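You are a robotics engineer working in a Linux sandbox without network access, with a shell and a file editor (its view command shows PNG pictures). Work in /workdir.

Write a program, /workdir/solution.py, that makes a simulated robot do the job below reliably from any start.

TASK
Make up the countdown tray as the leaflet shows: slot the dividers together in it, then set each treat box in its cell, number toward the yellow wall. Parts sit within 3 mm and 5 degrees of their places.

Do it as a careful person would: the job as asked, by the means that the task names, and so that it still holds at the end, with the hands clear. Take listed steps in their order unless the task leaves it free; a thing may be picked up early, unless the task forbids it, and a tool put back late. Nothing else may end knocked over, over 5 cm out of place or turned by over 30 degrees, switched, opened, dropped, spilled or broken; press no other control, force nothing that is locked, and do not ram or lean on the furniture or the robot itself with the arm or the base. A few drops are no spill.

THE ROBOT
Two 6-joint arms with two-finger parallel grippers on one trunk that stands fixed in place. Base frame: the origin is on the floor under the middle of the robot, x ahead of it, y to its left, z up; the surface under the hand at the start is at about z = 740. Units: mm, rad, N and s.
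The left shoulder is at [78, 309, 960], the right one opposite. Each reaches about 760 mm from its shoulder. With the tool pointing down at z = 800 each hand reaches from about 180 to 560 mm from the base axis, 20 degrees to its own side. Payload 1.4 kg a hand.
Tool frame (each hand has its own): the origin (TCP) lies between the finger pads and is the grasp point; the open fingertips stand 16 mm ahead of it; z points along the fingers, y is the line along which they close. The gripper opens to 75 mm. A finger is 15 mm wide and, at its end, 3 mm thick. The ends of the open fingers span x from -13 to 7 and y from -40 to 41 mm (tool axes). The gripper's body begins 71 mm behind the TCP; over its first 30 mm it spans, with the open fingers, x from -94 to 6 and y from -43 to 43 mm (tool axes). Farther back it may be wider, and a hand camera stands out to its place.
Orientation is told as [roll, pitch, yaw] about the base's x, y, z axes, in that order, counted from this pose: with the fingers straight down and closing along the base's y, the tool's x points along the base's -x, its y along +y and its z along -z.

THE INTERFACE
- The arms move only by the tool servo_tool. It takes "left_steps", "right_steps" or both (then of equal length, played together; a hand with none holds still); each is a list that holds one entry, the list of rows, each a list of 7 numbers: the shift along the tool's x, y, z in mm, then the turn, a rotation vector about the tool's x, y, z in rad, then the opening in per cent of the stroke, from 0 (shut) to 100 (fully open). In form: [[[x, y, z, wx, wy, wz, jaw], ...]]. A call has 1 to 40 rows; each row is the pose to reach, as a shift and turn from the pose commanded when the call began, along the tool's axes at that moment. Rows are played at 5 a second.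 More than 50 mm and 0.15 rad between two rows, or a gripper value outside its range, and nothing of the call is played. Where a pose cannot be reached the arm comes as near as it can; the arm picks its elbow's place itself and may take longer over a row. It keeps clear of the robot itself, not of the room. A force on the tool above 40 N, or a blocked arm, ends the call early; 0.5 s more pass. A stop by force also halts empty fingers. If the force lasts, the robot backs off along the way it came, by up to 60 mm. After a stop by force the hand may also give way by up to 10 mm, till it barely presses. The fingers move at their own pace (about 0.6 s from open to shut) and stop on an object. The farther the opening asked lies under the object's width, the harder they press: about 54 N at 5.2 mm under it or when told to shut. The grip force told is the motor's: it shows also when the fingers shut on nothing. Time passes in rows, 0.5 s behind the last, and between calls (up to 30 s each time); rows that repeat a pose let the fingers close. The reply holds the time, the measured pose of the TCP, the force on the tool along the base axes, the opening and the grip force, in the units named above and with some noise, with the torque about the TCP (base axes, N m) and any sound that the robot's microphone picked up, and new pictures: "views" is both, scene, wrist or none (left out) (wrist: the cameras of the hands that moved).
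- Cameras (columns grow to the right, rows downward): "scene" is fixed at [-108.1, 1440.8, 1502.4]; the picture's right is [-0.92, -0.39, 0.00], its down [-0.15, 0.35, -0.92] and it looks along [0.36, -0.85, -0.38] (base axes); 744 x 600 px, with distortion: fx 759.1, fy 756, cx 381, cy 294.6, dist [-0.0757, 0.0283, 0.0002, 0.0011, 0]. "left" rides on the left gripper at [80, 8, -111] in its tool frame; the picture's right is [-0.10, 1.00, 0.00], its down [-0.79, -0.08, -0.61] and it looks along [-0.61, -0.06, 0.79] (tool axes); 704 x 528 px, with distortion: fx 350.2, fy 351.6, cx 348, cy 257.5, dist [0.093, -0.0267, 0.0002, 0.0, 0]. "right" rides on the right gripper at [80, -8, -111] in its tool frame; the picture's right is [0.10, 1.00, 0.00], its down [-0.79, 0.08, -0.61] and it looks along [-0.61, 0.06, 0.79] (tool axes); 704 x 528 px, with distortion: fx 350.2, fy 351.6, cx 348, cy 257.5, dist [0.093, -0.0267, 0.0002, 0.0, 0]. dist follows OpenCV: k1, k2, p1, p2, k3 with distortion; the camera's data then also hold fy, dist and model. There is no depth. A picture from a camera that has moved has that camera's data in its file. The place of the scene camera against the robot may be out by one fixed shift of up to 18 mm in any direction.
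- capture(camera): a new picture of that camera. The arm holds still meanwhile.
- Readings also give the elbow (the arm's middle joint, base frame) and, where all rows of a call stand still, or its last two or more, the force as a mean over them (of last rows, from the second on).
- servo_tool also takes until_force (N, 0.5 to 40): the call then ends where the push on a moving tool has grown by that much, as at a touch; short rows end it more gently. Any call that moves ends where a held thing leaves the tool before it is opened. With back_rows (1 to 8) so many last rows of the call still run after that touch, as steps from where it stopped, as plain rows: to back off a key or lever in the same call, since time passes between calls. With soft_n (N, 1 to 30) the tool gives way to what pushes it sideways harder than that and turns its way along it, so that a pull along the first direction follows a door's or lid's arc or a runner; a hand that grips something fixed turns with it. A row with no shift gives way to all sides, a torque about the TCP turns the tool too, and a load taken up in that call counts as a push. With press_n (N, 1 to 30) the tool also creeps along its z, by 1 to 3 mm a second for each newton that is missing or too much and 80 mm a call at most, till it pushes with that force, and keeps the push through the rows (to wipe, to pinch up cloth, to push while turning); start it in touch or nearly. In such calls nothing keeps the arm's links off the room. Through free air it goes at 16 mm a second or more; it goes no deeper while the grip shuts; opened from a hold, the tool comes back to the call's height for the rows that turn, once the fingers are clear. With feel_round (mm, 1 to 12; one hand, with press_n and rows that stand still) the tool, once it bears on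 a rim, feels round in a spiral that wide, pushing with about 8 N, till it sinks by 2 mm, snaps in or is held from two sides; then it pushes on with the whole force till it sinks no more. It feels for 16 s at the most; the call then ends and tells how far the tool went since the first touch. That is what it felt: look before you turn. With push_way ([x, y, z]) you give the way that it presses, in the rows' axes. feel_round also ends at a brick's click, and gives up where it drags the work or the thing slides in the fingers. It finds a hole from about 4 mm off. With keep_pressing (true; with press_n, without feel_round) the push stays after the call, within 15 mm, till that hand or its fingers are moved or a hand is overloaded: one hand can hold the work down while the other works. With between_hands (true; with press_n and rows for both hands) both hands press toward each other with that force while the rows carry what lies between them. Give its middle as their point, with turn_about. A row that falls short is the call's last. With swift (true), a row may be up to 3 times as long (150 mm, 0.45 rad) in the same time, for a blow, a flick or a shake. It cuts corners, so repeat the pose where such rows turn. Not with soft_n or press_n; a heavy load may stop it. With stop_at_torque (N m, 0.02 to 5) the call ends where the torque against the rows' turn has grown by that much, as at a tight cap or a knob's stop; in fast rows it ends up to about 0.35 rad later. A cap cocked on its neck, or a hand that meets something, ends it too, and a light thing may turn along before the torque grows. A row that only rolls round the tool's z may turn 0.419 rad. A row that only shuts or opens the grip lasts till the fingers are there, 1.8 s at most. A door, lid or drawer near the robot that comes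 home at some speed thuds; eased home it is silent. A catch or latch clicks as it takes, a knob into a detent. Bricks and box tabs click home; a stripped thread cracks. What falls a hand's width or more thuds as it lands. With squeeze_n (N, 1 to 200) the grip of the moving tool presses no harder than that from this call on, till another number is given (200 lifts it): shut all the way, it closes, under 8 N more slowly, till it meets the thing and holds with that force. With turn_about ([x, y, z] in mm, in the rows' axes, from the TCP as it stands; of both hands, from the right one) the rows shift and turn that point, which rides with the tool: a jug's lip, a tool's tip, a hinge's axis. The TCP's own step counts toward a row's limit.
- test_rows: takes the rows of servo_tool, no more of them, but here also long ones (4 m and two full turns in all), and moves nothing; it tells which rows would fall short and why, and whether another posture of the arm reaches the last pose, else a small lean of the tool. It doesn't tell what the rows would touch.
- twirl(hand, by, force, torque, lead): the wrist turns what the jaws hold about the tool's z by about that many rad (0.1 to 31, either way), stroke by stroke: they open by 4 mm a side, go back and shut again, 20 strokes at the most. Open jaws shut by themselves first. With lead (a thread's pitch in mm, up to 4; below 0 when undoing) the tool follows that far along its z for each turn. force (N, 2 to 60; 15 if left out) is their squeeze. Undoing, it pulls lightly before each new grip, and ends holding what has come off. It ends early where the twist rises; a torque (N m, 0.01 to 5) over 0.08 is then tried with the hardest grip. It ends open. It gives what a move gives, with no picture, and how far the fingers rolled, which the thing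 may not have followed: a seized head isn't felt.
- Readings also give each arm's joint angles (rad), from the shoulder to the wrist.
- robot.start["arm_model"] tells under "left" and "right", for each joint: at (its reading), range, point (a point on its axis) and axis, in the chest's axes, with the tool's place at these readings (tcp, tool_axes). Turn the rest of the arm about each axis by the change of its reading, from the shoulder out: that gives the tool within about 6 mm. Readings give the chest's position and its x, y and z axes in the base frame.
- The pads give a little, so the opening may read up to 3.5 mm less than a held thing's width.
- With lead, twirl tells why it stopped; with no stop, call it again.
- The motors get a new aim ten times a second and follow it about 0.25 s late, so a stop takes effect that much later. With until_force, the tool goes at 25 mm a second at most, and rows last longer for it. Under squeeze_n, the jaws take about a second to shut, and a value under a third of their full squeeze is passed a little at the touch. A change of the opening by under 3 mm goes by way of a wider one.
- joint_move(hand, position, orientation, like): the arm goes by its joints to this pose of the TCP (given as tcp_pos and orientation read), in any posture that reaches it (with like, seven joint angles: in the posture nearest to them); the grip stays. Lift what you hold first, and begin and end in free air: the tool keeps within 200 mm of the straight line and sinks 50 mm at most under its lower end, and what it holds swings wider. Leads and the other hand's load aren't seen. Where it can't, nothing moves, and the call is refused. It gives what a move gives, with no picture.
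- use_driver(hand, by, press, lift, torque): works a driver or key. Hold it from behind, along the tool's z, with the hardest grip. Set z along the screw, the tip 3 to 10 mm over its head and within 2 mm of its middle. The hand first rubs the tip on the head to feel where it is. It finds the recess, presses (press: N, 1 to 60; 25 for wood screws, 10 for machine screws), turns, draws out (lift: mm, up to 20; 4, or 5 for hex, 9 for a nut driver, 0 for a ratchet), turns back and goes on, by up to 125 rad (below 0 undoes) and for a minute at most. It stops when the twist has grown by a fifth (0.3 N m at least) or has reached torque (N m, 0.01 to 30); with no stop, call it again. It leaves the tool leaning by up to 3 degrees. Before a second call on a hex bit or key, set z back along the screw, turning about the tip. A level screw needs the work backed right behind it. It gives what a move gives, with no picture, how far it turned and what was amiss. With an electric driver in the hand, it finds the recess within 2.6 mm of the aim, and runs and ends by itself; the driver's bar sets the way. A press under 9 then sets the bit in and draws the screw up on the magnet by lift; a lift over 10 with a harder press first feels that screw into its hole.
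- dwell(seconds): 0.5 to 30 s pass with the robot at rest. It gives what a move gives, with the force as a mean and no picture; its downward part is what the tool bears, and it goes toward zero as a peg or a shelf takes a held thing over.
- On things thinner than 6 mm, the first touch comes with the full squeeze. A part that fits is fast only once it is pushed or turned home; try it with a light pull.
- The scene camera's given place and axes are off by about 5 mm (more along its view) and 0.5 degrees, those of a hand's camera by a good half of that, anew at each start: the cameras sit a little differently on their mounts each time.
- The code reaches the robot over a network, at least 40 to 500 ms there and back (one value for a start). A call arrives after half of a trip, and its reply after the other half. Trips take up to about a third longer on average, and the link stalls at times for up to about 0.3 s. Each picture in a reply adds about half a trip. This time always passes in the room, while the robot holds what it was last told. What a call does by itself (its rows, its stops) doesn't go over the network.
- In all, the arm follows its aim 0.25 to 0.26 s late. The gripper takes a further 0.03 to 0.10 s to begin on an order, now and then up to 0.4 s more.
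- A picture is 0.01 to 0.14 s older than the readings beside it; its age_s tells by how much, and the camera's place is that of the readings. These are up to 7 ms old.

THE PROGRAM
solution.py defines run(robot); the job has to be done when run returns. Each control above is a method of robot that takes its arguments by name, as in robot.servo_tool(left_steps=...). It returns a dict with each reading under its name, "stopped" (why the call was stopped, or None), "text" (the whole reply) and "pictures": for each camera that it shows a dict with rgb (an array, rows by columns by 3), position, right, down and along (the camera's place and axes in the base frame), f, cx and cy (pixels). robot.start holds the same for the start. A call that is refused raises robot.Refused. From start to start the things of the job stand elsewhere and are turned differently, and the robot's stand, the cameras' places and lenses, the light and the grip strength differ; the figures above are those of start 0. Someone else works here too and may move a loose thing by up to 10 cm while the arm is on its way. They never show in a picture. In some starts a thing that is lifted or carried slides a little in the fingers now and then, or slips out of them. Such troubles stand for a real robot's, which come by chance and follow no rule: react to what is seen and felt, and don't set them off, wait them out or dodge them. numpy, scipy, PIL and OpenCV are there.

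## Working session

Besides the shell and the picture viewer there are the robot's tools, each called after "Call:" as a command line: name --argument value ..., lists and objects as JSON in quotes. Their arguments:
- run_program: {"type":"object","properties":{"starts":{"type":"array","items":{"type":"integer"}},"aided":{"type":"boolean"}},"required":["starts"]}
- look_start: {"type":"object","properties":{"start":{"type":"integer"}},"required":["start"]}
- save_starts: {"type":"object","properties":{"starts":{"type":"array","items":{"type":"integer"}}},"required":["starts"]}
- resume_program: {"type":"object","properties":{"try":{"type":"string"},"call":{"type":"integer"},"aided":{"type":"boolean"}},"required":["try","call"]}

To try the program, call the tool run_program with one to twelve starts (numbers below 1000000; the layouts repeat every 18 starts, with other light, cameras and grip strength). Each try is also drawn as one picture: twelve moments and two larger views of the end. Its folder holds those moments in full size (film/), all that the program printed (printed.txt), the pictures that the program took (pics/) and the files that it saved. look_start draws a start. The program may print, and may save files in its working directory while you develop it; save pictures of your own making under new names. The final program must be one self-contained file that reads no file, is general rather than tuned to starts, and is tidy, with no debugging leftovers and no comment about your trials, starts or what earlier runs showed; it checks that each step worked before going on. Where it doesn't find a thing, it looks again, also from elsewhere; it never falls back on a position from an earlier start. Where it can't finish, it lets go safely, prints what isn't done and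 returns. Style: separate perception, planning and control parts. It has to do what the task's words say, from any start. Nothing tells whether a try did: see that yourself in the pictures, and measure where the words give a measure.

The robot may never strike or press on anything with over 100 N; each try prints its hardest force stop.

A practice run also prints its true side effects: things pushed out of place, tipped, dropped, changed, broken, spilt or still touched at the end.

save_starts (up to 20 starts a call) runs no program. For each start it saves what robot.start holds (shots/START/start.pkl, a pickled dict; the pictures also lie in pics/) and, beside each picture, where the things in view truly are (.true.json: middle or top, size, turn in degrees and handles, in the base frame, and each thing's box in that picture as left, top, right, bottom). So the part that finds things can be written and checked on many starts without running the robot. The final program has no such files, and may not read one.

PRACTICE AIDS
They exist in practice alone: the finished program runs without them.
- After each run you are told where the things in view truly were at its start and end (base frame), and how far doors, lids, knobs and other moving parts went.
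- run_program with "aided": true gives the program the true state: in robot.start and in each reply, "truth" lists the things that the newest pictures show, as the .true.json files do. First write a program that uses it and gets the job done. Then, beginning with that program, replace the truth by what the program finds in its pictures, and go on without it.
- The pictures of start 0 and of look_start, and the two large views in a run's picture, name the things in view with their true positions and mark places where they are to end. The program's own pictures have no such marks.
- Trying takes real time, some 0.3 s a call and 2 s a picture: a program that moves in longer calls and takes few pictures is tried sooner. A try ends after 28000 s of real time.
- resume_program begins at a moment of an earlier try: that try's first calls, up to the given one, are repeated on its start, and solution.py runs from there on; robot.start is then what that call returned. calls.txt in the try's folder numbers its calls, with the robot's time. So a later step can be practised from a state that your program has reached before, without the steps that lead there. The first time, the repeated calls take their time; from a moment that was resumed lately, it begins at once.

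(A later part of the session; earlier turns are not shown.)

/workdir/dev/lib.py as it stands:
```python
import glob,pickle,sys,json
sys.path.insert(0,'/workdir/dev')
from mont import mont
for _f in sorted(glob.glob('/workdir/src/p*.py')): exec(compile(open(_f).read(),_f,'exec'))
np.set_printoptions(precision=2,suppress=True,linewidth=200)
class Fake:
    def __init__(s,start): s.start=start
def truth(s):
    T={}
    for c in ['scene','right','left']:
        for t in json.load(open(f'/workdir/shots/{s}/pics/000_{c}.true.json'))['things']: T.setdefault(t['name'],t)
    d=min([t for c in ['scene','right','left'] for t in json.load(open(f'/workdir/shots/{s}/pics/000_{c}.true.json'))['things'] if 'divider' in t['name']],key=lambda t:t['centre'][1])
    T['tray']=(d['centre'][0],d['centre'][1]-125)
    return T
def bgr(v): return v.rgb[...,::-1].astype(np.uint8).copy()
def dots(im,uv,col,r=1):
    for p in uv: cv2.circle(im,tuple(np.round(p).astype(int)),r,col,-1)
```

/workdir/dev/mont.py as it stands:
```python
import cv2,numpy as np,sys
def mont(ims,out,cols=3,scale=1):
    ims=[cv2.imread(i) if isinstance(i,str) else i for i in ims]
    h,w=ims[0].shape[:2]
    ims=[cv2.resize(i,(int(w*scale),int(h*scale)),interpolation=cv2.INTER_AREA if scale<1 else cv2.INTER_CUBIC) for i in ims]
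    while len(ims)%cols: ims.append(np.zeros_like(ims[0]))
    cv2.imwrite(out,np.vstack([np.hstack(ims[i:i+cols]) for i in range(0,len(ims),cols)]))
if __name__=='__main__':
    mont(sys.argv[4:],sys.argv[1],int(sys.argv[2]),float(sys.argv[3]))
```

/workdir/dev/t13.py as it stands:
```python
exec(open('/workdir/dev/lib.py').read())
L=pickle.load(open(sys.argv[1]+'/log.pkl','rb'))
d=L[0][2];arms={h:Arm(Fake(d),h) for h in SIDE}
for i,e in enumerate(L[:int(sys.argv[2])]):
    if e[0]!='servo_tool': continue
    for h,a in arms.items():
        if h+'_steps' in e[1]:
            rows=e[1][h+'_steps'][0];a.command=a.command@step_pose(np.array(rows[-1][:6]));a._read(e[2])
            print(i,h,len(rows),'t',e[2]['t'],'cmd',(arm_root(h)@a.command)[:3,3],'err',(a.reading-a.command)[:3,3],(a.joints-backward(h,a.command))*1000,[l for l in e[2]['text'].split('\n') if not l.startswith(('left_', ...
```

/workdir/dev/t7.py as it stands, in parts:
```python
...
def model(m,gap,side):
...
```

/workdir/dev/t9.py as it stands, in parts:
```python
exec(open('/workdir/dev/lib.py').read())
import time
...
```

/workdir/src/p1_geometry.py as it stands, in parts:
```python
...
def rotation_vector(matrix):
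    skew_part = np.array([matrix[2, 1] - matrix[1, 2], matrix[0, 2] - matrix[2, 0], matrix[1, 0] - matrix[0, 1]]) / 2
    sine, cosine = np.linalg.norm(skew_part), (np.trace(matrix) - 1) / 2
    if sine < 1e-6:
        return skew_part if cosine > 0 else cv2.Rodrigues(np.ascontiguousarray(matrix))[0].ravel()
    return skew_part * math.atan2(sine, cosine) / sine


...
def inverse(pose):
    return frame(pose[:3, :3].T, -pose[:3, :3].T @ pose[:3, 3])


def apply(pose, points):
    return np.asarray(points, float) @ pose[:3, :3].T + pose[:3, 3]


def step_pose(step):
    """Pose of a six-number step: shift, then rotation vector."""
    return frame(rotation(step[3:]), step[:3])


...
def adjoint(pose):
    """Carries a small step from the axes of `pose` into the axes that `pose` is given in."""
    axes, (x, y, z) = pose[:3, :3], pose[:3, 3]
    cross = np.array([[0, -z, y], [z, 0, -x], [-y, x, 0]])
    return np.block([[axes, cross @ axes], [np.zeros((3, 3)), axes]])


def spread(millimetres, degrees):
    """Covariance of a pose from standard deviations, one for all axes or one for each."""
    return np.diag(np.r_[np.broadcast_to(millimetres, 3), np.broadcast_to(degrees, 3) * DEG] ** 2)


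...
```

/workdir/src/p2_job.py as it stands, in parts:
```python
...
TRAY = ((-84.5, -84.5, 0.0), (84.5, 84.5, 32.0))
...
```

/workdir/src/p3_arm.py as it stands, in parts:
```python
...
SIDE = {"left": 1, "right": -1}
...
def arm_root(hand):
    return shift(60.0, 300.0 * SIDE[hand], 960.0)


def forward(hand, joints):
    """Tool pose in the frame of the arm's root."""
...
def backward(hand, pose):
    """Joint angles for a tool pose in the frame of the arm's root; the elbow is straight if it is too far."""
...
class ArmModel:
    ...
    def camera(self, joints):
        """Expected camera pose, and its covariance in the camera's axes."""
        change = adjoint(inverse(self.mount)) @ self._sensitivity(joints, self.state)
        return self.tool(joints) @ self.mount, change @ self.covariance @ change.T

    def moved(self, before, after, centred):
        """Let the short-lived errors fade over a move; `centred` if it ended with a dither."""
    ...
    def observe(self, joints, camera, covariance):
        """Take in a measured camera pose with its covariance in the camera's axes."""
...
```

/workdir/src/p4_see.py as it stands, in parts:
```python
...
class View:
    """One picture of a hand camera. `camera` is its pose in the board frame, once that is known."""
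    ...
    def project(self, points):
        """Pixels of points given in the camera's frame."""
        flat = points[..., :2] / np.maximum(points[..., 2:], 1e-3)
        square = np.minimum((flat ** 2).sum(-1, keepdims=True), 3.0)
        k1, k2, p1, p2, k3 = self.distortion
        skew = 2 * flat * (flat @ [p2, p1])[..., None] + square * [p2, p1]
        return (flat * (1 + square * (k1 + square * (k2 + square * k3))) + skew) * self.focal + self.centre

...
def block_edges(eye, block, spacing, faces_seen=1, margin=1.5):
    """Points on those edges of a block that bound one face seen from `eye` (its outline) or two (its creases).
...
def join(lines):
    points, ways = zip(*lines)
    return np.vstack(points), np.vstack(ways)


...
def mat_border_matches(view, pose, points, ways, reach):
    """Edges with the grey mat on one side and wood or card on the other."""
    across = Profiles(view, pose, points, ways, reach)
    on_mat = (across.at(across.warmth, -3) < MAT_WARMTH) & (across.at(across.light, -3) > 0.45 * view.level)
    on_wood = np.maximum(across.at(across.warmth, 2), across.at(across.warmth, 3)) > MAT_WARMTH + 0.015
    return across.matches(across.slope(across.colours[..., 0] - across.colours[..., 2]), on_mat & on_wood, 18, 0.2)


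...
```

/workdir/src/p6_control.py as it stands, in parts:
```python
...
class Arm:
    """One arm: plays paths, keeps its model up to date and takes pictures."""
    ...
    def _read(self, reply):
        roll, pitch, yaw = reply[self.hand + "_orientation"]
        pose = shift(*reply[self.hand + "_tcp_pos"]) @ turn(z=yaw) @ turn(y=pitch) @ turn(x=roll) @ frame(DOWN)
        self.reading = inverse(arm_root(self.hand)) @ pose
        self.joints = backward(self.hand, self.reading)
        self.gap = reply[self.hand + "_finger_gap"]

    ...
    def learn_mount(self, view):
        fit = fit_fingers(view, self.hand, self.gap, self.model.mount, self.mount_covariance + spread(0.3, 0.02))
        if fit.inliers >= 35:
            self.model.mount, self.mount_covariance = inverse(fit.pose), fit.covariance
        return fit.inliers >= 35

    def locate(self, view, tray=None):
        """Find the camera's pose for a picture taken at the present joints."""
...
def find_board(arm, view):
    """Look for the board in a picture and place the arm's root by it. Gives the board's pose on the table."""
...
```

```bash
cd /workdir; cat runs/006_start33/printed.txt | cut -c1-170 | head -118
```

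```text
right (array([509.11,  97.63]), 1325, 49)
4 survey True 561 tray 0 [0. 0.] 0.0 pose [ -87.31 -533.25  285.75] surprise [-17.35  -0.51  -1.06] gap 74.9
6 survey True 621 tray 157 [1.16 1.16] 0.09 pose [-222.86 -394.44  285.76] surprise [ 0.27  1.15 -0.28] gap 74.9
left (array([472.2 ,  79.92]), 1273, 89)
11 survey True 680 tray 8 [1.16 1.16] 0.09 pose [-91.12 346.25 287.84] surprise [10.42  0.08 -1.61] gap 74.9
13 survey True 641 tray 149 [1.82 0.34] -0.01 pose [-221.97  209.41  282.66] surprise [ 0.14 -1.01 -0.67] gap 74.9
16 pre True 875 tray 172 [ 1.61 -0.09] -0.04 pose [-101.31  105.88  102.49] surprise [-0.9  -1.6  -0.25] gap 0.0
   settle [-0.71  0.03  0.39] [ 0.78 -4.3   5.57 -3.38 -0.34  0.89] [0. 0. 0. 0. 0. 0.]
   settle [0.69 0.12 0.79] [-0.99  0.64 -4.89  5.33 -1.39 -0.9 ] [-0.31  1.72 -2.23  1.35  0.14 -0.35]
   settle [-0.88  0.04 -1.2 ] [ 0.07  2.93  2.03 -2.07 -1.53  3.07] [ 0.08  1.46 -0.27 -0.78  0.69  0.01]
20 pre touch True 503 tray 84 [0.98 0.07] 0.16 pose [-102.66  105.2    29.08] surprise [0.22 0.16 0.27] gap 0.0
   glide [ 0.32 -0.2   0.71] [ 1.41 -4.5   3.76 -4.5   3.5  -0.1 ] [-0.1, -0.1, 0.0]
22 touch 18 True 442 tray 75 [0.78 0.17] 0.14 pose [-101.61  105.13   18.6 ] surprise [ 0.07  0.33 -0.11] gap 0.0
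   axes [-0.18  0.   -0.98]
   glide [-0.13  0.24  6.05] [  1.51 -16.44  -5.19  23.24   5.22  -0.85] [-2.4, -0.1, 4.4]
24 touch 10 True 414 tray 73 [0.77 0.49] 0.1 pose [-102.17  105.31   16.28] surprise [-0.04  0.07  0.23] gap 0.0
   axes [-0.17  0.01 -0.99]
   glide [ 0.39  0.7  13.87] [ -1.09 -35.9  -15.24  55.97   1.94  -5.31] [-0.2, -0.6, 11.5]
26 touch 2 True 418 tray 73 [0.84 0.65] 0.15 pose [-101.88  105.27   16.03] surprise [-0.27 -0.43  0.17] gap 0.0
   axes [-0.17  0.   -0.99]
29 above True 939 tray 152 [0.54 0.05] 0.04 pose [-11.75 122.87 114.68] surprise [0.96 0.3  0.14] gap 25.0
   settle [ 0.08  0.46 -0.65] [ 0.78  1.11  0.63 -2.51  1.12  1.04] [ 0.06  0.29 -1.08  0.05  1.3  -1.22]
   settle [-0.63  0.57 -0.45] [ 1.1   0.29  1.71 -0.59  0.87 -2.65] [-0.26 -0.15 -1.34  1.05  0.86 -1.64]
   glide [0.93 0.94 1.65] [-2.41 -4.15 -0.05 -0.13  0.73  0.87] [5.0, -0.8, -0.7]
33 at True 436 tray 85 [0.48 0.02] -0.09 pose [ -9.87 124.87  32.56] surprise [-0.8  -1.07 -1.09] gap 25.0
35 shut True 497 tray 88 [ 0.24 -0.02] -0.19 pose [ -9.94 124.93  32.49] surprise [ 0.1  -0.24  0.19] gap 2.0
   glide [-0.3  -0.68  0.89] [ 1.1  -1.15 -1.    2.87 -0.01  0.46] [-7.2, 0.7, 0.2]
37 lifted True 614 tray 108 [ 0.43 -0.05] -0.08 pose [-10.12 124.67  53.04] surprise [0.17 0.35 0.15] gap 2.0
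39 over True 543 tray 148 [0.   0.13] 0.01 pose [-26.72  12.47  95.14] surprise [ 0.25  0.55 -0.37] gap 2.0
   settle [-1.36 -0.8  -0.97] [ 0.49  1.18  2.8  -0.67  1.1  -0.5 ] [-0.7  -0.27 -2.02  1.29  0.51 -0.58]
   settle [-0.78 -0.71 -0.08] [-0.7  -0.81  2.36 -0.96  0.31 -0.57] [-0.89 -0.74 -3.14  1.56  0.07 -0.38]
   settle [-0.58 -0.83  0.15] [-0.14  1.03 -1.54  1.97  2.06  0.99] [-0.61 -0.42 -4.08  1.94 -0.05 -0.15]
43 hover True 484 tray 133 [-0.    0.21] 0.03 pose [-27.31   8.9   71.85] surprise [-0.05 -0.35  0.21] gap 2.0
   settle [ 0.07 -0.22  0.27] [ 0.24  0.31 -1.75  1.02 -0.03  2.52] [-0.55 -0.83 -3.47  1.15 -0.88 -0.55]
   glide [ 0.71 -0.91  6.44] [ -0.48 -15.4   -0.29   5.45  -3.64   0.21] [-2.3, 1.1, 1.3]
46 in True 456 tray 133 [0.08 0.12] 0.02 pose [-25.99   9.38  63.08] surprise [-0.01  0.16  0.14] gap 2.0
   glide [0.09 0.53 8.73] [ -1.16 -15.92  -7.7   24.15   0.19  -5.34] [0.0, -0.3, 1.9]
48 home True 375 tray 136 [-0.21  0.53] -0.04 pose [-26.3   11.37  41.47] surprise [0.21 0.78 0.26] gap 2.0
51 left True 579 tray 143 [-0.25  0.43] -0.01 pose [-27.2   11.48 101.81] surprise [ 0.37 -0.38 -0.48] gap 14.8
53 above True 594 tray 81 [0.   0.15] -0.14 pose [-10.73 204.   110.17] surprise [ 1.1  -0.28 -0.13] gap 25.0
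   settle [-0.79  0.75  0.37] [-0.09 -2.15  1.2   2.04 -2.44 -0.44] [-0.65 -0.96 -2.77  0.74 -0.87 -1.55]
   settle [-1.    0.47 -0.08] [ 2.68 -0.62 -0.35  4.78  2.59 -0.74] [-0.61 -0.1  -3.25 -0.07  0.11 -1.38]
   glide [1.52 0.17 1.74] [-0.1  -2.86 -1.28 -2.43  0.05 -1.54] [0.3, -0.2, -1.0]
57 at True 395 tray 66 [-0.14 -0.09] -0.15 pose [ -8.14 208.85  34.05] surprise [ 0.34 -0.31  0.31] gap 25.0
59 shut True 423 tray 65 [-0.19 -0.15] -0.16 pose [ -7.9  208.87  34.17] surprise [0.05 0.03 0.03] gap 2.0
   glide [-0.17  0.73  0.36] [-1.23 -1.44 -0.29  1.93 -0.17 -2.33] [0.4, 0.4, 0.1]
61 lifted True 500 tray 70 [ 0.   -0.05] -0.17 pose [ -9.99 209.14  52.31] surprise [ 0.18 -0.58 -0.05] gap 2.0
63 over True 495 tray 89 [-0.04  0.45] -0.11 pose [28.99 11.83 99.51] surprise [ 0.15  0.44 -0.34] gap 2.0
   settle [ 0.41 -1.81  2.64] [ 0.12 -5.38 -0.35 -1.04  0.43 -0.78] [-1.69  0.15 -3.11 -1.98 -0.92 -1.08]
   settle [-1.6  -1.3  -1.91] [-0.41  0.84  7.18 -6.78 -1.28  2.56] [-1.73  2.3  -2.97 -1.57 -1.1  -0.77]
   settle [ 0.01 -1.61  0.78] [-0.46  0.53 -3.52  2.17 -0.91 -2.09] [-1.57  1.96 -5.84  1.14 -0.59 -1.79]
67 hover True 371 tray 88 [-0.2   0.49] -0.07 pose [26.59  6.93 74.12] surprise [0.14 0.25 0.17] gap 2.0
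   settle [ 0.92  0.28 -0.3 ] [-0.85  1.25 -1.2  -2.78  2.14  2.16] [-1.39  1.75 -4.44  0.28 -0.22 -0.95]
   settle [-0.39 -0.01  1.1 ] [ 0.09 -0.95 -3.58  7.26  0.84 -0.68] [-1.05  1.26 -3.96  1.39 -1.08 -1.82]
   settle [ 0.22 -0.03 -0.3 ] [-0.19 -0.9   3.08 -5.43  1.25  3.75] [-1.08  1.63 -2.52 -1.51 -1.42 -1.55]
   glide [ 2.42 -1.71  6.4 ] [ -1.08 -11.61  -1.17  -3.31  -9.48   0.29] [0.3, 0.4, 2.0]
72 in True 327 tray 86 [-0.21  0.71] -0.09 pose [29.02  7.2  64.76] surprise [0.32 0.56 0.18] gap 2.0
   glide [ 4.57 -3.95 23.9 ] [-15.79 -39.49  -7.68  16.73 -62.17  -1.69] [-0.6, 2.9, 7.0]
74 home True 254 tray 77 [-0.15  1.4 ] -0.25 pose [31.44  5.23 59.13] surprise [0.6  0.6  1.06] gap 2.0
77 left True 376 tray 85 [0.19 0.27] -0.09 pose [21.29 14.82 76.34] surprise [-0.43  0.14 -1.4 ] gap 14.8
79 above True 786 tray 119 [ 0.22 -0.14] -0.19 pose [-14.59 165.93  86.34] surprise [-0.31 -0.17 -0.31] gap 25.0
   settle [ -3.25   4.21 -23.93] [ -4.28  28.7   59.79 -96.43   6.17  -4.38] [-1.01  2.   -3.75  0.66 -1.92 -3.05]
   settle [ -2.54   2.66 -17.36] [ -0.5   15.38  53.12 -79.49   6.61  -2.65] [  0.7   -9.48 -20.    20.    -4.38  -1.3 ]
   glide [  1.38   2.17 -12.59] [ -4.96  11.89  38.06 -73.63   1.21  -1.79] [1.1, -0.4, -0.7]
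83 at True 466 tray 79 [ 0.47 -0.3 ] -0.28 pose [ -8.57 168.85  19.36] surprise [ 0.06 -0.32 -0.05] gap 25.0
85 shut True 513 tray 91 [ 0.16 -0.24] -0.25 pose [ -8.31 166.93  19.3 ] surprise [-0.1  -0.89  0.08] gap 2.0
   glide [ -1.09   1.46 -15.36] [ -1.81  12.94  47.52 -76.14   0.31  -4.42] [1.1, -0.6, -0.2]
87 lifted True 611 tray 97 [ 0.36 -0.27] -0.26 pose [-11.08 169.08  36.5 ] surprise [ 0.01  0.62 -0.14] gap 2.0
89 over True 582 tray 109 [ 0.61 -0.15] -0.11 pose [-11.43 -23.62  55.36] surprise [-1.15 -1.76  0.28] gap 2.0
   settle [-3.4   1.56 -3.77] [  1.27 -19.5   52.21 -41.94  -0.08  -3.84] [  0.91 -15.63 -20.    20.    -7.03  -0.24]
   settle [-3.08  1.47 -4.09] [  1.12 -17.84  50.4  -41.72   0.26  -2.02] [  0.4   -7.84 -20.    20.    -7.     1.3 ]
   settle [-2.97  1.58 -4.2 ] [  0.82 -17.57  50.32 -41.88   0.39  -1.33] [ -0.05  -0.7  -20.    20.    -7.1    2.11]
93 hover True 566 tray 107 [ 0.76 -0.36] -0.09 pose [-10.66 -24.25  54.69] surprise [0.06 0.67 0.59] gap 2.0
   settle [-3.25  1.27 -2.05] [  1.07 -19.98  45.73 -33.73   2.87  -0.63] [ -0.38   6.33 -20.    20.    -7.26   2.64]
   settle [-2.52  1.66 -2.33] [ -1.6  -14.95  37.35 -27.76  -1.33  -3.95] [ -0.8   14.32 -20.    20.    -8.4    2.89]
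   settle [-2.6   0.76 -2.59] [ -1.09 -12.62  34.05 -26.27  -4.81  -3.33] [ -0.16  20.   -20.    20.    -7.87   4.47]
   glide [-1.88  0.26  9.77] [  0.22 -31.12  17.31   4.9   -3.52  -1.36] [-1.5, 1.0, 13.9]
98 in True 571 tray 90 [ 0.76 -0.66] -0.1 pose [ -9.11 -25.55  54.24] surprise [0.37 0.91 1.17] gap 2.0
   glide [-0.05 -1.48 31.08] [ -0.01 -63.35 -12.44  60.43  -3.86  -5.03] [-6.6, 3.2, 22.2]
100 home True 545 tray 43 [ 0.44 -0.15] 0.06 pose [ -7.4  -28.1   51.81] surprise [0.25 0.4  1.43] gap 2.0
   [call 101] stopped in row 1 (left hand): the force on the tool passed its limit at 40 N (the readings are from after the stop); the commanded pose is now the measured 
103 left True 755 tray 120 [ 1.39 -0.93] 0.06 pose [-11.05 -24.87  80.43] surprise [-0.05  1.06 -1.4 ] gap 15.2
105 above True 809 tray 75 [ 1.44 -1.28] -0.05 pose [-12.6  248.7  107.74] surprise [-0.31  1.49 -0.32] gap 25.0
   settle [-1.8  -1.62 -6.51] [ 2.76 20.76 -6.65  5.28  2.24  7.84] [  0.27  20.   -20.    20.    -5.95   5.8 ]
   settle [-0.92 -1.14 -4.65] [  0.8   17.88 -10.53   9.9   -2.04   1.63] [ -0.83  11.7  -17.34  17.89  -6.84   2.66]
   glide [-0.55 -1.2  -1.11] [ 3.02  3.02 -0.42  1.31  2.66  6.39] [2.1, -0.4, -0.8]
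109 at True 574 tray 30 [ 1.44 -1.28] -0.05 pose [-10.26 250.2   30.85] surprise [ 0.29  0.4  -0.04] gap 25.0
111 shut True 619 tray 30 [ 1.44 -1.28] -0.05 pose [-10.04 250.83  30.87] surprise [-0.14  0.61  0.21] gap 2.0
   glide [-1.44 -0.41 -2.96] [ 0.05  8.8  -3.07  5.1   0.39  3.88] [-1.3, -1.9, -0.5]
113 lifted True 681 tray 51 [ 1.47 -1.25] -0.04 pose [-11.51 250.94  49.13] surprise [-0.07  0.35  0.09] gap 2.0
115 over True 652 tray 112 [ 1.64 -0.77] 0.04 pose [-10.93  24.86  91.91] surprise [-0.83 -1.48  0.12] gap 2.0
   settle [-0.9  -0.74 -3.4 ] [ 1.62 11.25 -6.4   5.68 -2.31  4.95] [ -1.15   4.55 -13.13  13.93  -6.03   2.01]
   settle [-1.99 -0.31 -2.69] [ 2.75  5.25  0.96  3.06 -0.05  3.93] [ -1.8    0.05 -10.57  11.66  -5.1    0.03]
   settle [ 0.69 -0.05 -0.94] [ -0.97   8.57 -12.43  11.28  -2.22   2.09] [ -2.9   -2.05 -10.95  10.43  -5.08  -1.54]
119 hover True 534 tray 107 [ 1.73 -0.85] 0.06 pose [-8.05 25.77 68.64] surprise [-0.33  0.1  -0.29] gap 2.0
   settle [-0.36 -0.8   0.2 ] [ 2.14 -0.1  -0.85  1.87  1.04  4.  ] [-2.51 -5.48 -5.98  5.92 -4.2  -2.38]
   settle [ 0.13  0.69 -1.08] [-1.38  1.17  3.2  -4.97 -0.97 -4.02] [-3.36 -5.44 -5.64  5.17 -4.61 -3.98]
   settle [-0.91  0.99 -1.68] [-2.67  3.24  0.59  2.68 -4.62 -0.4 ] [-2.81 -5.91 -6.92  7.16 -4.23 -2.37]
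   glide [1.42 0.1  6.04] [  0.67 -12.34  -4.66  10.06   5.92  -0.24] [-1.4, -0.2, 4.1]
124 in True 453 tray 88 [ 1.54 -0.79] 0.1 pose [-7.22 25.   61.19] surprise [-0.3  -0.74  0.28] gap 2.0
   glide [ 8.31 -1.19 23.55] [  6.75 -50.9   -8.83  15.64  27.6   -7.28] [-6.4, 2.2, 8.2]
126 home True 392 tray 70 [ 1.26 -1.29] 0.1 pose [-0.2  24.27 55.38] surprise [ 0.03 -0.23  0.96] gap 2.0
129 left True 676 tray 112 [ 2.41 -1.13] 0.04 pose [-11.61  26.88  95.68] surprise [-0.13  0.47 -0.7 ] gap 14.8
t: 269.8
left_tcp_pos: [301.9, 349.7, 1000.0]
left_orientation: [0.005, -0.1, -0.004]
left_ft_force: [-2.7, -2.9, -1.7]
left_wrist_torque: [0.03, -0.01, 0.07]
left_finger_gap: 14.8
left_finger_force: 0.0
left_joint angles: [-0.18, -0.021, 0.0, 1.754, 1.309, 1.559, -0.182]
left_elbow: [74.0, 303.1, 1224.0]
right_tcp_pos: [212.4, -425.4, 1030.6]
right_orientation: [-0.002, -0.057, -0.7]
right_ft_for
t: 271.3
left_tcp_pos: [300.8, 350.4, 999.9]
left_orientation: [0.005, -0.101, -0.002]
```

```bash
cd /workdir; cat > dev/pic.py <<'E'
import pickle,sys,cv2,numpy as np
sys.path.insert(0,'/workdir/dev')
from mont import mont
import glob
L=pickle.load(open(glob.glob('/workdir/runs/%s*'%sys.argv[1])[0]+'/log.pkl','rb'))
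cols=int(sys.argv[2]);sc=float(sys.argv[3]);crop=eval(sys.argv[4]);ims=[]
for i in map(int,sys.argv[5:]):
    im=list(L[i][2]['pictures'].values())[0]['rgb'][...,::-1].copy()
    im=(255*(im/255.)**0.8).astype(np.uint8)
    if crop: im=im[crop[1]:crop[3],crop[0]:crop[2]].copy()
    cv2.putText(im,str(i),(3,14),0,.5,(0,0,255),1);ims.append(im)
mont(ims,'/workdir/pics/a.png',cols,sc)
E
python dev/t13.py runs/006_start33 104 | sed -n '/^4[5-9] \|^5[0-2] \|^7[0-9] \|^9[7-9] \|^10[0-3] /p' | cut -c1-330; python dev/pic.py 006 3 0.72 0 35 43 46 48 59 67 72 74 77
```

```text
45 left 13 t 88.3 cmd [453.59 101.82 801.46] err [-0.09 -0.62  5.54] [  0.17 -14.44   2.48   4.71  -2.77   1.76] []
47 left 19 t 93.8 cmd [453.68 101.39 777.19] err [-0.78  1.01  7.81] [ -0.51 -14.96  -4.93  23.4    1.06  -3.79] []
49 left 1 t 95.9 cmd [453.68 101.39 777.19] err [-0.38  0.21  5.81] [  0.9  -10.35  -5.07  17.08   2.02  -2.26] []
50 left 7 t 98.2 cmd [452.18 101.51 850.31] err [-0.78  1.39 -4.11] [-0.86  6.    6.89 -5.23  2.33 -1.65] []
52 left 13 t 102.5 cmd [473.46 303.34 859.51] err [-1.56 -2.54 -1.81] [ 6.7   2.43  1.09  4.41  0.62 -3.79] []
70 left 10 t 143.0 cmd [509.19 101.07 821.8 ] err [-0.79  0.13 -0.4 ] [ 0.89 -2.54  5.6  -3.92  2.66  5.3 ] []
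71 left 13 t 146.5 cmd [509.16 101.18 808.84] err [ 1.44 -1.58  6.36] [ -0.08 -13.61   2.59  -3.97  -7.56   3.34] []
73 left 19 t 152.0 cmd [508.81 100.82 784.49] err [ 3.89 -3.02 24.51] [-14.78 -41.48  -3.92  16.07 -60.26   1.36] []
75 left 1 t 154.6 cmd [508.81 100.82 784.49] err [ 3.39 -3.72 26.41] [-15.83 -42.59  -7.36  23.05 -69.15   0.66] ["left hand out of reach, approached as far as the arm can: row 1 (row 1: the arm can't take that pose from this posture; short by 0.0 mm and 0.07 rad)"]
76 left 5 t 156.5 cmd [504.79 102.27 831.59] err [-1.79  4.23 -4.19] [-29.39 -20.24  75.98 -73.09 -67.83 -11.52] []
78 left 13 t 160.7 cmd [468.33 261.18 844.63] err [ -1.53   1.12 -11.73] [-28.09  -6.66  61.14 -73.74 -70.34 -26.75] []
97 left 13 t 203.0 cmd [465.4   72.78 757.23] err [ 3.9  -4.98 42.17] [ -14.28 -116.31   45.01    0.43  -58.16  -12.68] []
99 left 19 t 208.4 cmd [464.54  73.38 731.85] err [ 6.56 -7.88 63.85] [ -11.41 -150.48   19.16   54.12  -58.03  -13.3 ] []
101 left 1 t 210.3 cmd [464.54  73.38 731.85] err [ 11.86 -10.68  57.35] [ -13.14 -136.55   21.5    16.43  -64.17  -18.59] ['stops so far: 1, the hardest at 40 N', 'stopped in row 1 (left hand): the force on the tool passed its limit at 40 N (the readings are from after the stop); the commanded pose is now the measured one']
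102 left 5 t 212.2 cmd [461.81  73.82 780.97] err [ 5.69 -5.32 46.43] [ -16.58 -124.6    41.08   -5.77  -64.4   -27.59] ['stops so far: 1, the hardest at 40 N']
```

View /workdir/pics/a.png

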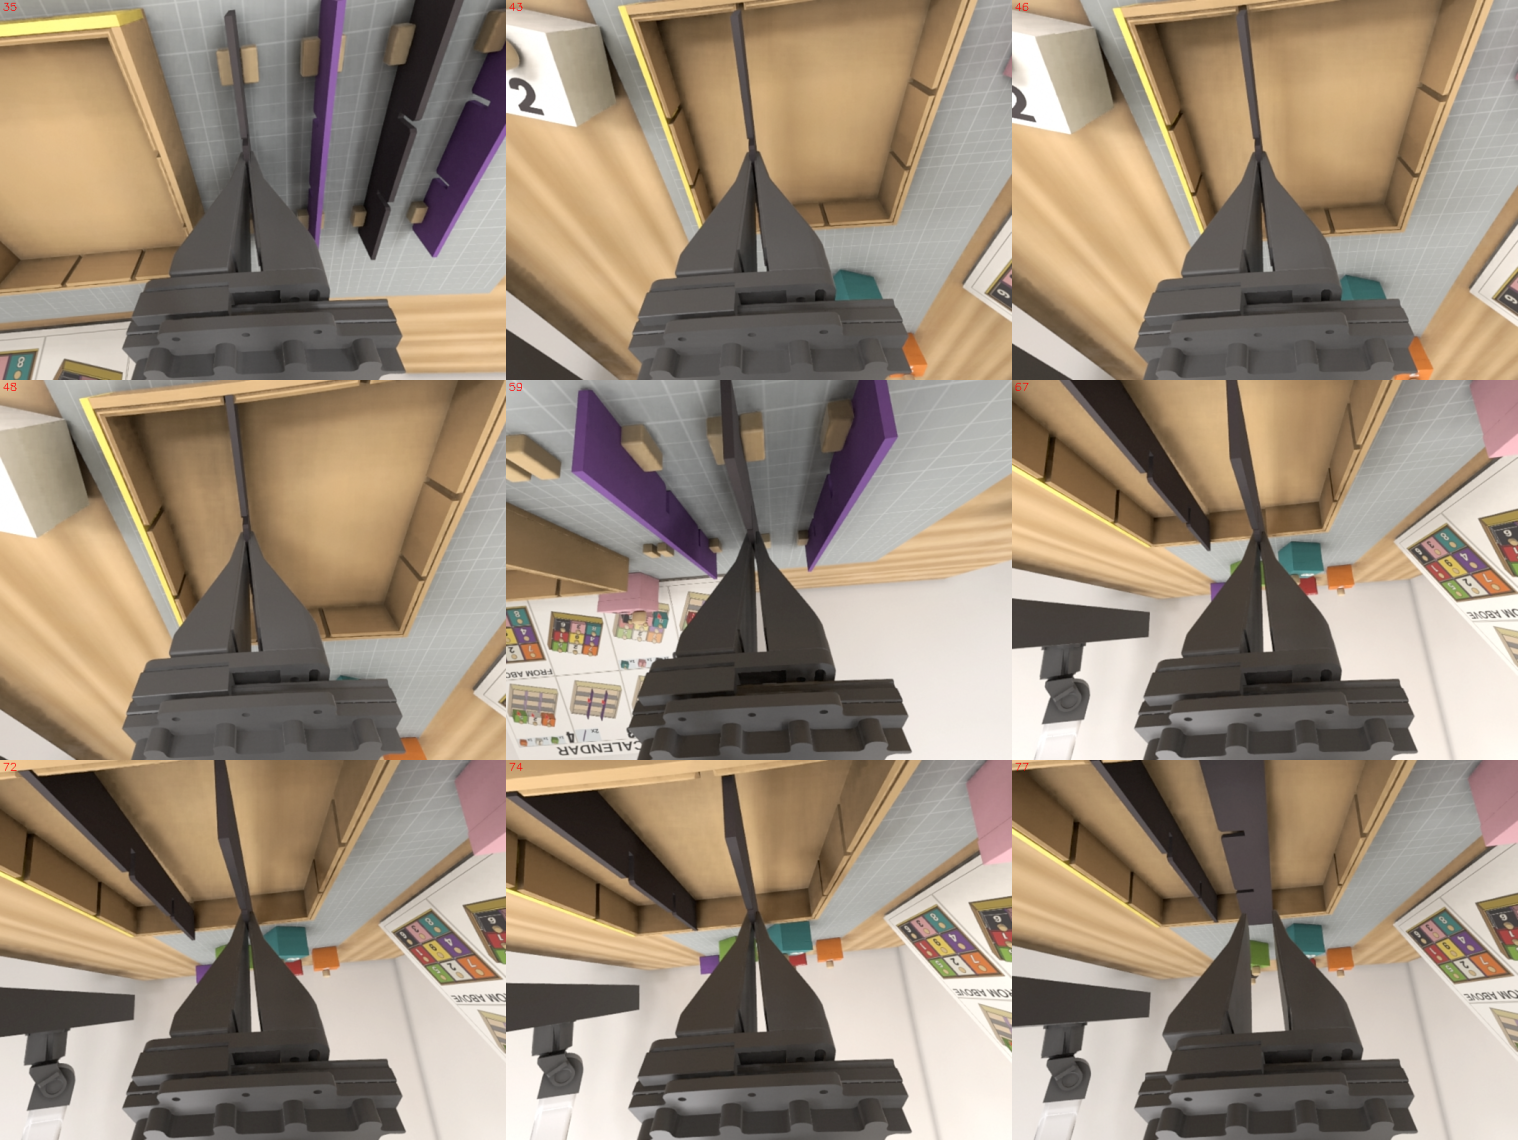

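```bash
cd /workdir; cat > dev/t15.py <<'E'
exec(open('/workdir/dev/lib.py').read())
L=pickle.load(open('runs/006_start33/log.pkl','rb'))
h='left';a=Arm(Fake(L[0][2]),h);X=[];Y=[];I=[]
def jac(h,q):
    P=forward(h,q);J=np.zeros((6,6))
    for k in range(6):
        Q=forward(h,q+1e-5*np.eye(6)[k]);J[:3,k]=(Q-P)[:3,3]/1e-5/1000;J[3:,k]=rotation_vector(Q[:3,:3]@P[:3,:3].T)/1e-5
    return J
for i,e in enumerate(L[:75]):
    if e[0]=='servo_tool' and h+'_steps' in e[1]:
        rows=e[1][h+'_steps'][0];a.command=a.command@step_pose(np.array(rows[-1][:6]));a._read(e[2])
        r=e[2];tau=jac(h,a.joints).T@np.r_[r[h+'_ft_force'],r[h+'_wrist_torque']]
        X.append(a.joints-backward(h,a.command));Y.append(tau);I.append(i)
        if abs(X[-1]).max()>0.014: print(i,X[-1]*1000,tau,tau/X[-1])
X=np.array(X);Y=np.array(Y)
for k in range(6):
    K=X[:,k]@Y[:,k]/(X[:,k]@X[:,k]);print(k,K,np.std(Y[:,k]-K*X[:,k]),np.corrcoef(X[:,k],Y[:,k])[0,1])
E
python dev/t15.py
cat > dev/replay.py <<'E'
exec(open('/workdir/dev/lib.py').read())
def replay(run,upto=10**9,tray=np.eye(4)):
    """list of views with camera poses, from a log"""
    L=pickle.load(open(glob.glob('/workdir/runs/%s*'%run)[0]+'/log.pkl','rb'))
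    d=L[0][2];arms={h:Arm(Fake(d),h) for h in SIDE};found={h:False for h in SIDE};V={}
    for h,a in arms.items(): a.learn_mount(View(d['pictures'][h]))
    for i,e in enumerate(L[:upto]):
        if e[0]=='mark' or not i: continue
        r=e[2]
        for h,a in arms.items():
            if h+'_tcp_pos' in r and (h+'_steps' in e[1] or e[1].get('hand')==h):
                b=a.joints;a._read(r);a.model.moved(b,a.joints,False)
            if e[0]=='capture' and e[1]['camera']==h:
                v=View(r['pictures'][h])
                if not found[h]:
                    b=find_board(a,v)
                    if b is None: continue
                    a.model.root=inverse(b[0])@a.model.root;found[h]=True
                    f=b[1];cov=np.linalg.inv(f.information + np.linalg.inv(spread(100, 30)))
                    a.model.observe(a.joints,inverse(f.pose),adjoint(f.pose)@cov@adjoint(f.pose).T)
                a.locate(v,tray);v.i=i;v.h=h;v.tool=a.pose;v.mount=a.model.mount;v.gap=a.gap;V[i]=v
    return V
E
cat > dev/t16.py <<'E'
exec(open('/workdir/dev/replay.py').read())
R=[]
for run,upto in (('003',99),('004',212),('006',44)):
  for v in replay(run,upto).values():
    if not v.on_board: continue
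    pose=inverse(v.camera);eye=v.camera[:3,3]
    m=mat_border_matches(v,pose,*block_edges(eye,TRAY,3),4)
    e=((m[:,5:7]-v.project(apply(pose,m[:,:3])))*m[:,3:5]).sum(1)
    d=np.linalg.norm(m[:,:3]-eye,axis=1);el=(eye[2]-m[:,2])/d
    kind=np.where(m[:,2]>31.9,2,np.where(m[:,2]<.1,0,1));yel=m[:,0]<-84.4
    R.append(np.c_[e,d,el,kind,yel,np.full(len(e),int(run))])
R=np.vstack(R);R=R[abs(R[:,0])<1.6]
for k in (0,1,2):
  for yel in (0,1):
    for run in (3,4,6):
      o=''
      for lo,hi in ((0,170),(170,230),(230,300),(300,400),(400,700)):
        s=R[(R[:,3]==k)&(R[:,4]==yel)&(R[:,5]==run)&(R[:,1]>lo)&(R[:,1]<hi)]
        o+='  %5.2f±%.2f(%4d)'%(np.median(s[:,0]),s[:,0].std(),len(s)) if len(s)>5 else ' '*18
      print(['bottom','upright','top'][k].ljust(8),yel,run,o)
E
python dev/t16.py
```

```text
23 [  1.45 -16.73  -4.1   23.19   3.91   0.37] [ 0.25 -0.93  0.19  0.57 -0.11  0.08] [169.64  55.56 -46.45  24.41 -29.15 205.24]
25 [ -1.14 -36.19 -14.16  55.92   0.64  -4.09] [ 0.22 -3.49 -1.88  0.16 -0.13  0.04] [-193.89   96.52  133.01    2.84 -210.2   -10.09]
28 [  7.29 -17.08  18.8   -6.13   2.37  -2.58] [ 0.02  1.13  2.54  1.97  0.02 -0.09] [   2.27  -66.07  134.89 -321.15    7.69   36.84]
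45 [  0.17 -14.44   2.48   4.71  -2.77   1.76] [ 0.07 -0.26  0.44  0.54 -0.14  0.05] [442.23  18.03 176.71 114.1   49.44  27.63]
47 [ -0.51 -14.96  -4.93  23.4    1.06  -3.79] [ 0.11 -0.73 -0.36  0.1   0.01  0.02] [-212.31   48.69   73.28    4.09   11.24   -4.76]
49 [  0.9  -10.35  -5.07  17.08   2.02  -2.26] [-0.37 -0.19  0.07  0.2   0.16  0.01] [-415.32   18.83  -13.37   11.44   79.79   -4.  ]
73 [-14.78 -41.48  -3.92  16.07 -60.26   1.36] [-1.07 -3.05 -1.44  0.03 -0.58  0.02] [ 72.5   73.55 366.57   1.64   9.71  16.58]
0 41.30103597388805 0.23641068290746142 0.5280088990235384
1 57.27567188536959 0.5676153982621236 0.7657713828622338
2 73.10789722064507 0.7977327112368847 0.4810759936411051
3 4.813685753003653 0.5950850635818568 0.05054867343113154
4 9.344839094183987 0.10596013221320963 0.6374898008176152
5 3.320084956072561 0.06437428153394315 0.15702581330267817
bottom   0 3                      0.18±0.10(  55)  -0.03±0.19( 239)   0.42±0.14(   8)                  
bottom   0 4                      0.01±0.19(  73)   0.14±0.46( 309)   0.30±0.32( 368)   0.90±0.20(  20)
bottom   0 6   -0.35±0.23(  44)  -0.09±0.14(  68)   0.07±0.15(  78)   0.16±0.10(  25)   0.63±0.36( 181)
bottom   1 3    1.33±0.12(  34)   0.88±0.15(  82)   1.09±0.10( 274)                                    
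bottom   1 4                      1.28±0.15(  68)   1.14±0.29( 336)   0.91±0.32( 551)   0.62±0.10(  20)
bottom   1 6                      0.98±0.21(  77)   1.24±0.16( 112)   1.19±0.05(   7)   1.08±0.25( 198)
upright  0 3                     -0.57±0.09(   9)  -0.46±0.35(  14)                                    
upright  0 4                     -0.44±0.03(   6)  -0.13±0.43(  59)   0.22±0.30( 166)   0.68±0.30(  18)
upright  0 6                                                                            0.22±0.20(  33)
upright  1 3                      0.71±0.27(  21)   0.55±0.66(  33)                                    
upright  1 4                      0.44±0.27(  33)   0.34±0.50(  77)   0.30±0.43( 190)   0.47±0.19(  20)
upright  1 6                     -0.57±0.09(  15)                                       0.29±0.59(  24)
top      0 3    0.81±0.78(  31)  -0.25±0.50( 303)  -0.14±0.33( 558)  -0.08±0.24( 360)                  
top      0 4                     -0.75±0.33( 245)  -0.17±0.39(1379)  -0.24±0.20(2092)  -0.17±0.13( 655)
top      0 6                     -0.19±0.07(  68)   0.07±0.27( 294)   0.12±0.23( 147)  -0.13±0.23( 244)
top      1 3                     -0.37±0.24(  42)  -0.03±0.09(  37)                                    
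top      1 4                      0.39±0.35(  46)   0.10±0.38(  93)  -0.10±0.10( 140)  -0.25±0.09(  34)
top      1 6   -0.40±0.07(  10)  -0.15±0.09(  82)  -0.17±0.17(  15)                                    
```

```bash
cd /workdir; cat > dev/t17.py <<'E'
exec(open('/workdir/dev/lib.py').read())
L=pickle.load(open('runs/004_start12/log.pkl','rb'))
a=Arm(Fake(L[0][2]),'left');on=False;q0=None
for i,e in enumerate(L):
    if e[0]=='mark': on=e[1]=='stair';continue
    if on and e[0]=='servo_tool':
        a._read(e[2]);c=backward('left',inverse(arm_root('left'))@e[3]['left'])
        if q0 is None: q0=c
        s=np.array([1,1,-1,1,1,1]);print('%5.0f'%((c-q0)[0]*1000),' '.join('%6.1f'%x for x in (a.joints-q0)*1000*s))
E
python dev/t17.py
```

```text
    0    1.8   -7.7   -9.0   -6.5   -2.5   -5.2
    2    4.8   -7.0   -7.4   -3.7   -1.9   -2.2
    4    3.7   -5.7   -8.6   -5.1   -1.3    0.6
    6    4.3   -7.8  -15.6  -10.2   -3.9   -1.7
    8    4.1   -1.8   -7.7   -3.1    6.1    4.1
   10    7.3   -0.6   -4.3   -0.9    6.4    5.3
   12    7.6   -0.8   -4.7   -1.1    6.5    5.5
   14   10.5   -1.7   -6.7   -2.1    6.7    6.4
   16   10.5   -1.7   -6.7   -2.1    6.7    6.4
   18   13.4   11.7   12.3   14.3   12.6   15.4
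   20   14.1   11.6   11.6   13.8   12.8   16.1
   22   19.3   12.9   14.6   14.9   22.7   19.2
   24   21.3   15.5   13.2   14.8   22.2   19.3
   26   21.0   15.6   14.7   16.1   22.2   19.0
   28   22.3   15.7   14.8   16.0   20.5   20.3
   26   23.5   16.2   14.5   15.5   22.7   21.4
   24   21.2   15.4   14.3   15.8   20.7   21.2
   22   21.9   17.1   18.6   19.7   22.7   21.8
   20   22.2   18.8   13.7   13.8   20.2   20.3
   18   18.1   18.5   13.7   14.0   19.9   19.2
   16   18.3   18.8   14.5   14.6   20.0   19.4
   14   17.8   17.9   15.7   16.9   21.9   18.9
   12   16.3   11.9    2.6    5.5   20.3   18.2
   10   14.0   14.1    5.1    7.8   19.7   17.0
    8   12.6   16.1   10.3   10.3   15.7    8.9
    6   13.5   16.3    9.9   10.0   18.2   10.8
    4    7.1    5.3   -6.4   -2.8    6.1    7.2
    2    5.8    5.2   -5.8   -2.2    5.8    5.9
    0    3.6    7.0   -0.9    0.8    5.3    3.8
   -2    1.4    5.2   -4.5   -1.1    4.7    1.7
   -4   -0.5   -1.1  -12.0  -10.8    1.0    2.5
   -6   -3.0   -3.5  -12.9   -9.4    0.1   -0.9
   -8   -3.0   -3.5  -13.3   -9.7    0.1   -0.9
  -10   -3.8   -5.2  -16.7  -11.2    1.8   -1.7
  -12   -8.3  -16.6  -32.3  -25.3   -5.4  -10.2
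  -14  -10.1  -15.0  -28.8  -21.5   -6.0  -11.8
  -16  -12.4  -14.4  -28.3  -21.6   -7.2  -16.0
  -18  -12.4  -14.4  -28.3  -21.5   -6.7  -14.1
  -20  -18.5  -18.5  -29.0  -24.4  -18.4  -15.2
  -22  -18.7  -19.5  -30.7  -25.1  -18.7  -16.5
  -24  -21.4  -20.0  -30.0  -24.0  -19.2  -18.1
  -26  -23.4  -20.2  -29.2  -23.0  -20.0  -21.0
  -28  -24.9  -32.5  -49.3  -40.2  -26.2  -28.4
  -30  -25.3  -32.5  -49.2  -40.2  -26.3  -28.8
  -32  -25.5  -32.8  -44.4  -37.0  -26.2  -29.0
  -30  -24.4  -32.6  -43.6  -36.5  -26.5  -29.9
  -28  -25.2  -31.9  -42.0  -35.5  -25.9  -27.8
  -26  -23.7  -31.6  -40.0  -31.7  -24.2  -28.2
  -24  -23.5  -34.0  -43.4  -34.6  -23.7  -27.1
  -22  -19.2  -32.1  -41.8  -33.0  -24.2  -24.9
  -20  -20.8  -32.6  -38.6  -31.3  -24.3  -22.6
  -18  -19.5  -26.7  -24.6  -17.1  -22.5  -21.2
  -16  -17.7  -28.5  -28.7  -23.3  -22.2  -21.5
  -14  -18.0  -26.1  -25.4  -20.5  -22.5  -21.7
  -12  -15.0  -25.3  -26.6  -21.8  -13.8  -12.1
  -10  -12.2  -22.5  -25.3  -19.9  -10.6  -10.3
   -8  -11.2  -21.0  -22.2  -18.5  -11.9  -11.3
   -6   -9.6  -17.5  -19.1  -14.7   -9.9   -9.6
   -4   -8.7  -17.5  -19.2  -15.0  -11.6   -8.8
   -2   -7.5  -17.0  -19.4  -15.7  -11.3   -7.5
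    0   -4.2   -6.2   -3.6   -0.2   -7.3   -6.9
    2   -2.4   -4.6   -2.6    1.2   -7.0   -5.2
    4    2.8   -4.9   -2.1    1.2    2.8    4.6
    6    2.9   -4.6   -2.7    0.3    2.8    4.8
    8    4.4   -2.1   -2.3    2.3    3.2    4.4
   10    5.8    1.3    1.9    3.1    3.6    5.8
   12    6.0    1.5    2.6    3.5    3.1    4.0
   14    9.3   10.9   14.5   14.6   15.5    9.4
   16   13.1   11.9    4.5   10.5   14.1   11.3
   18   13.9   10.9    4.6    9.6   14.5   12.1
```

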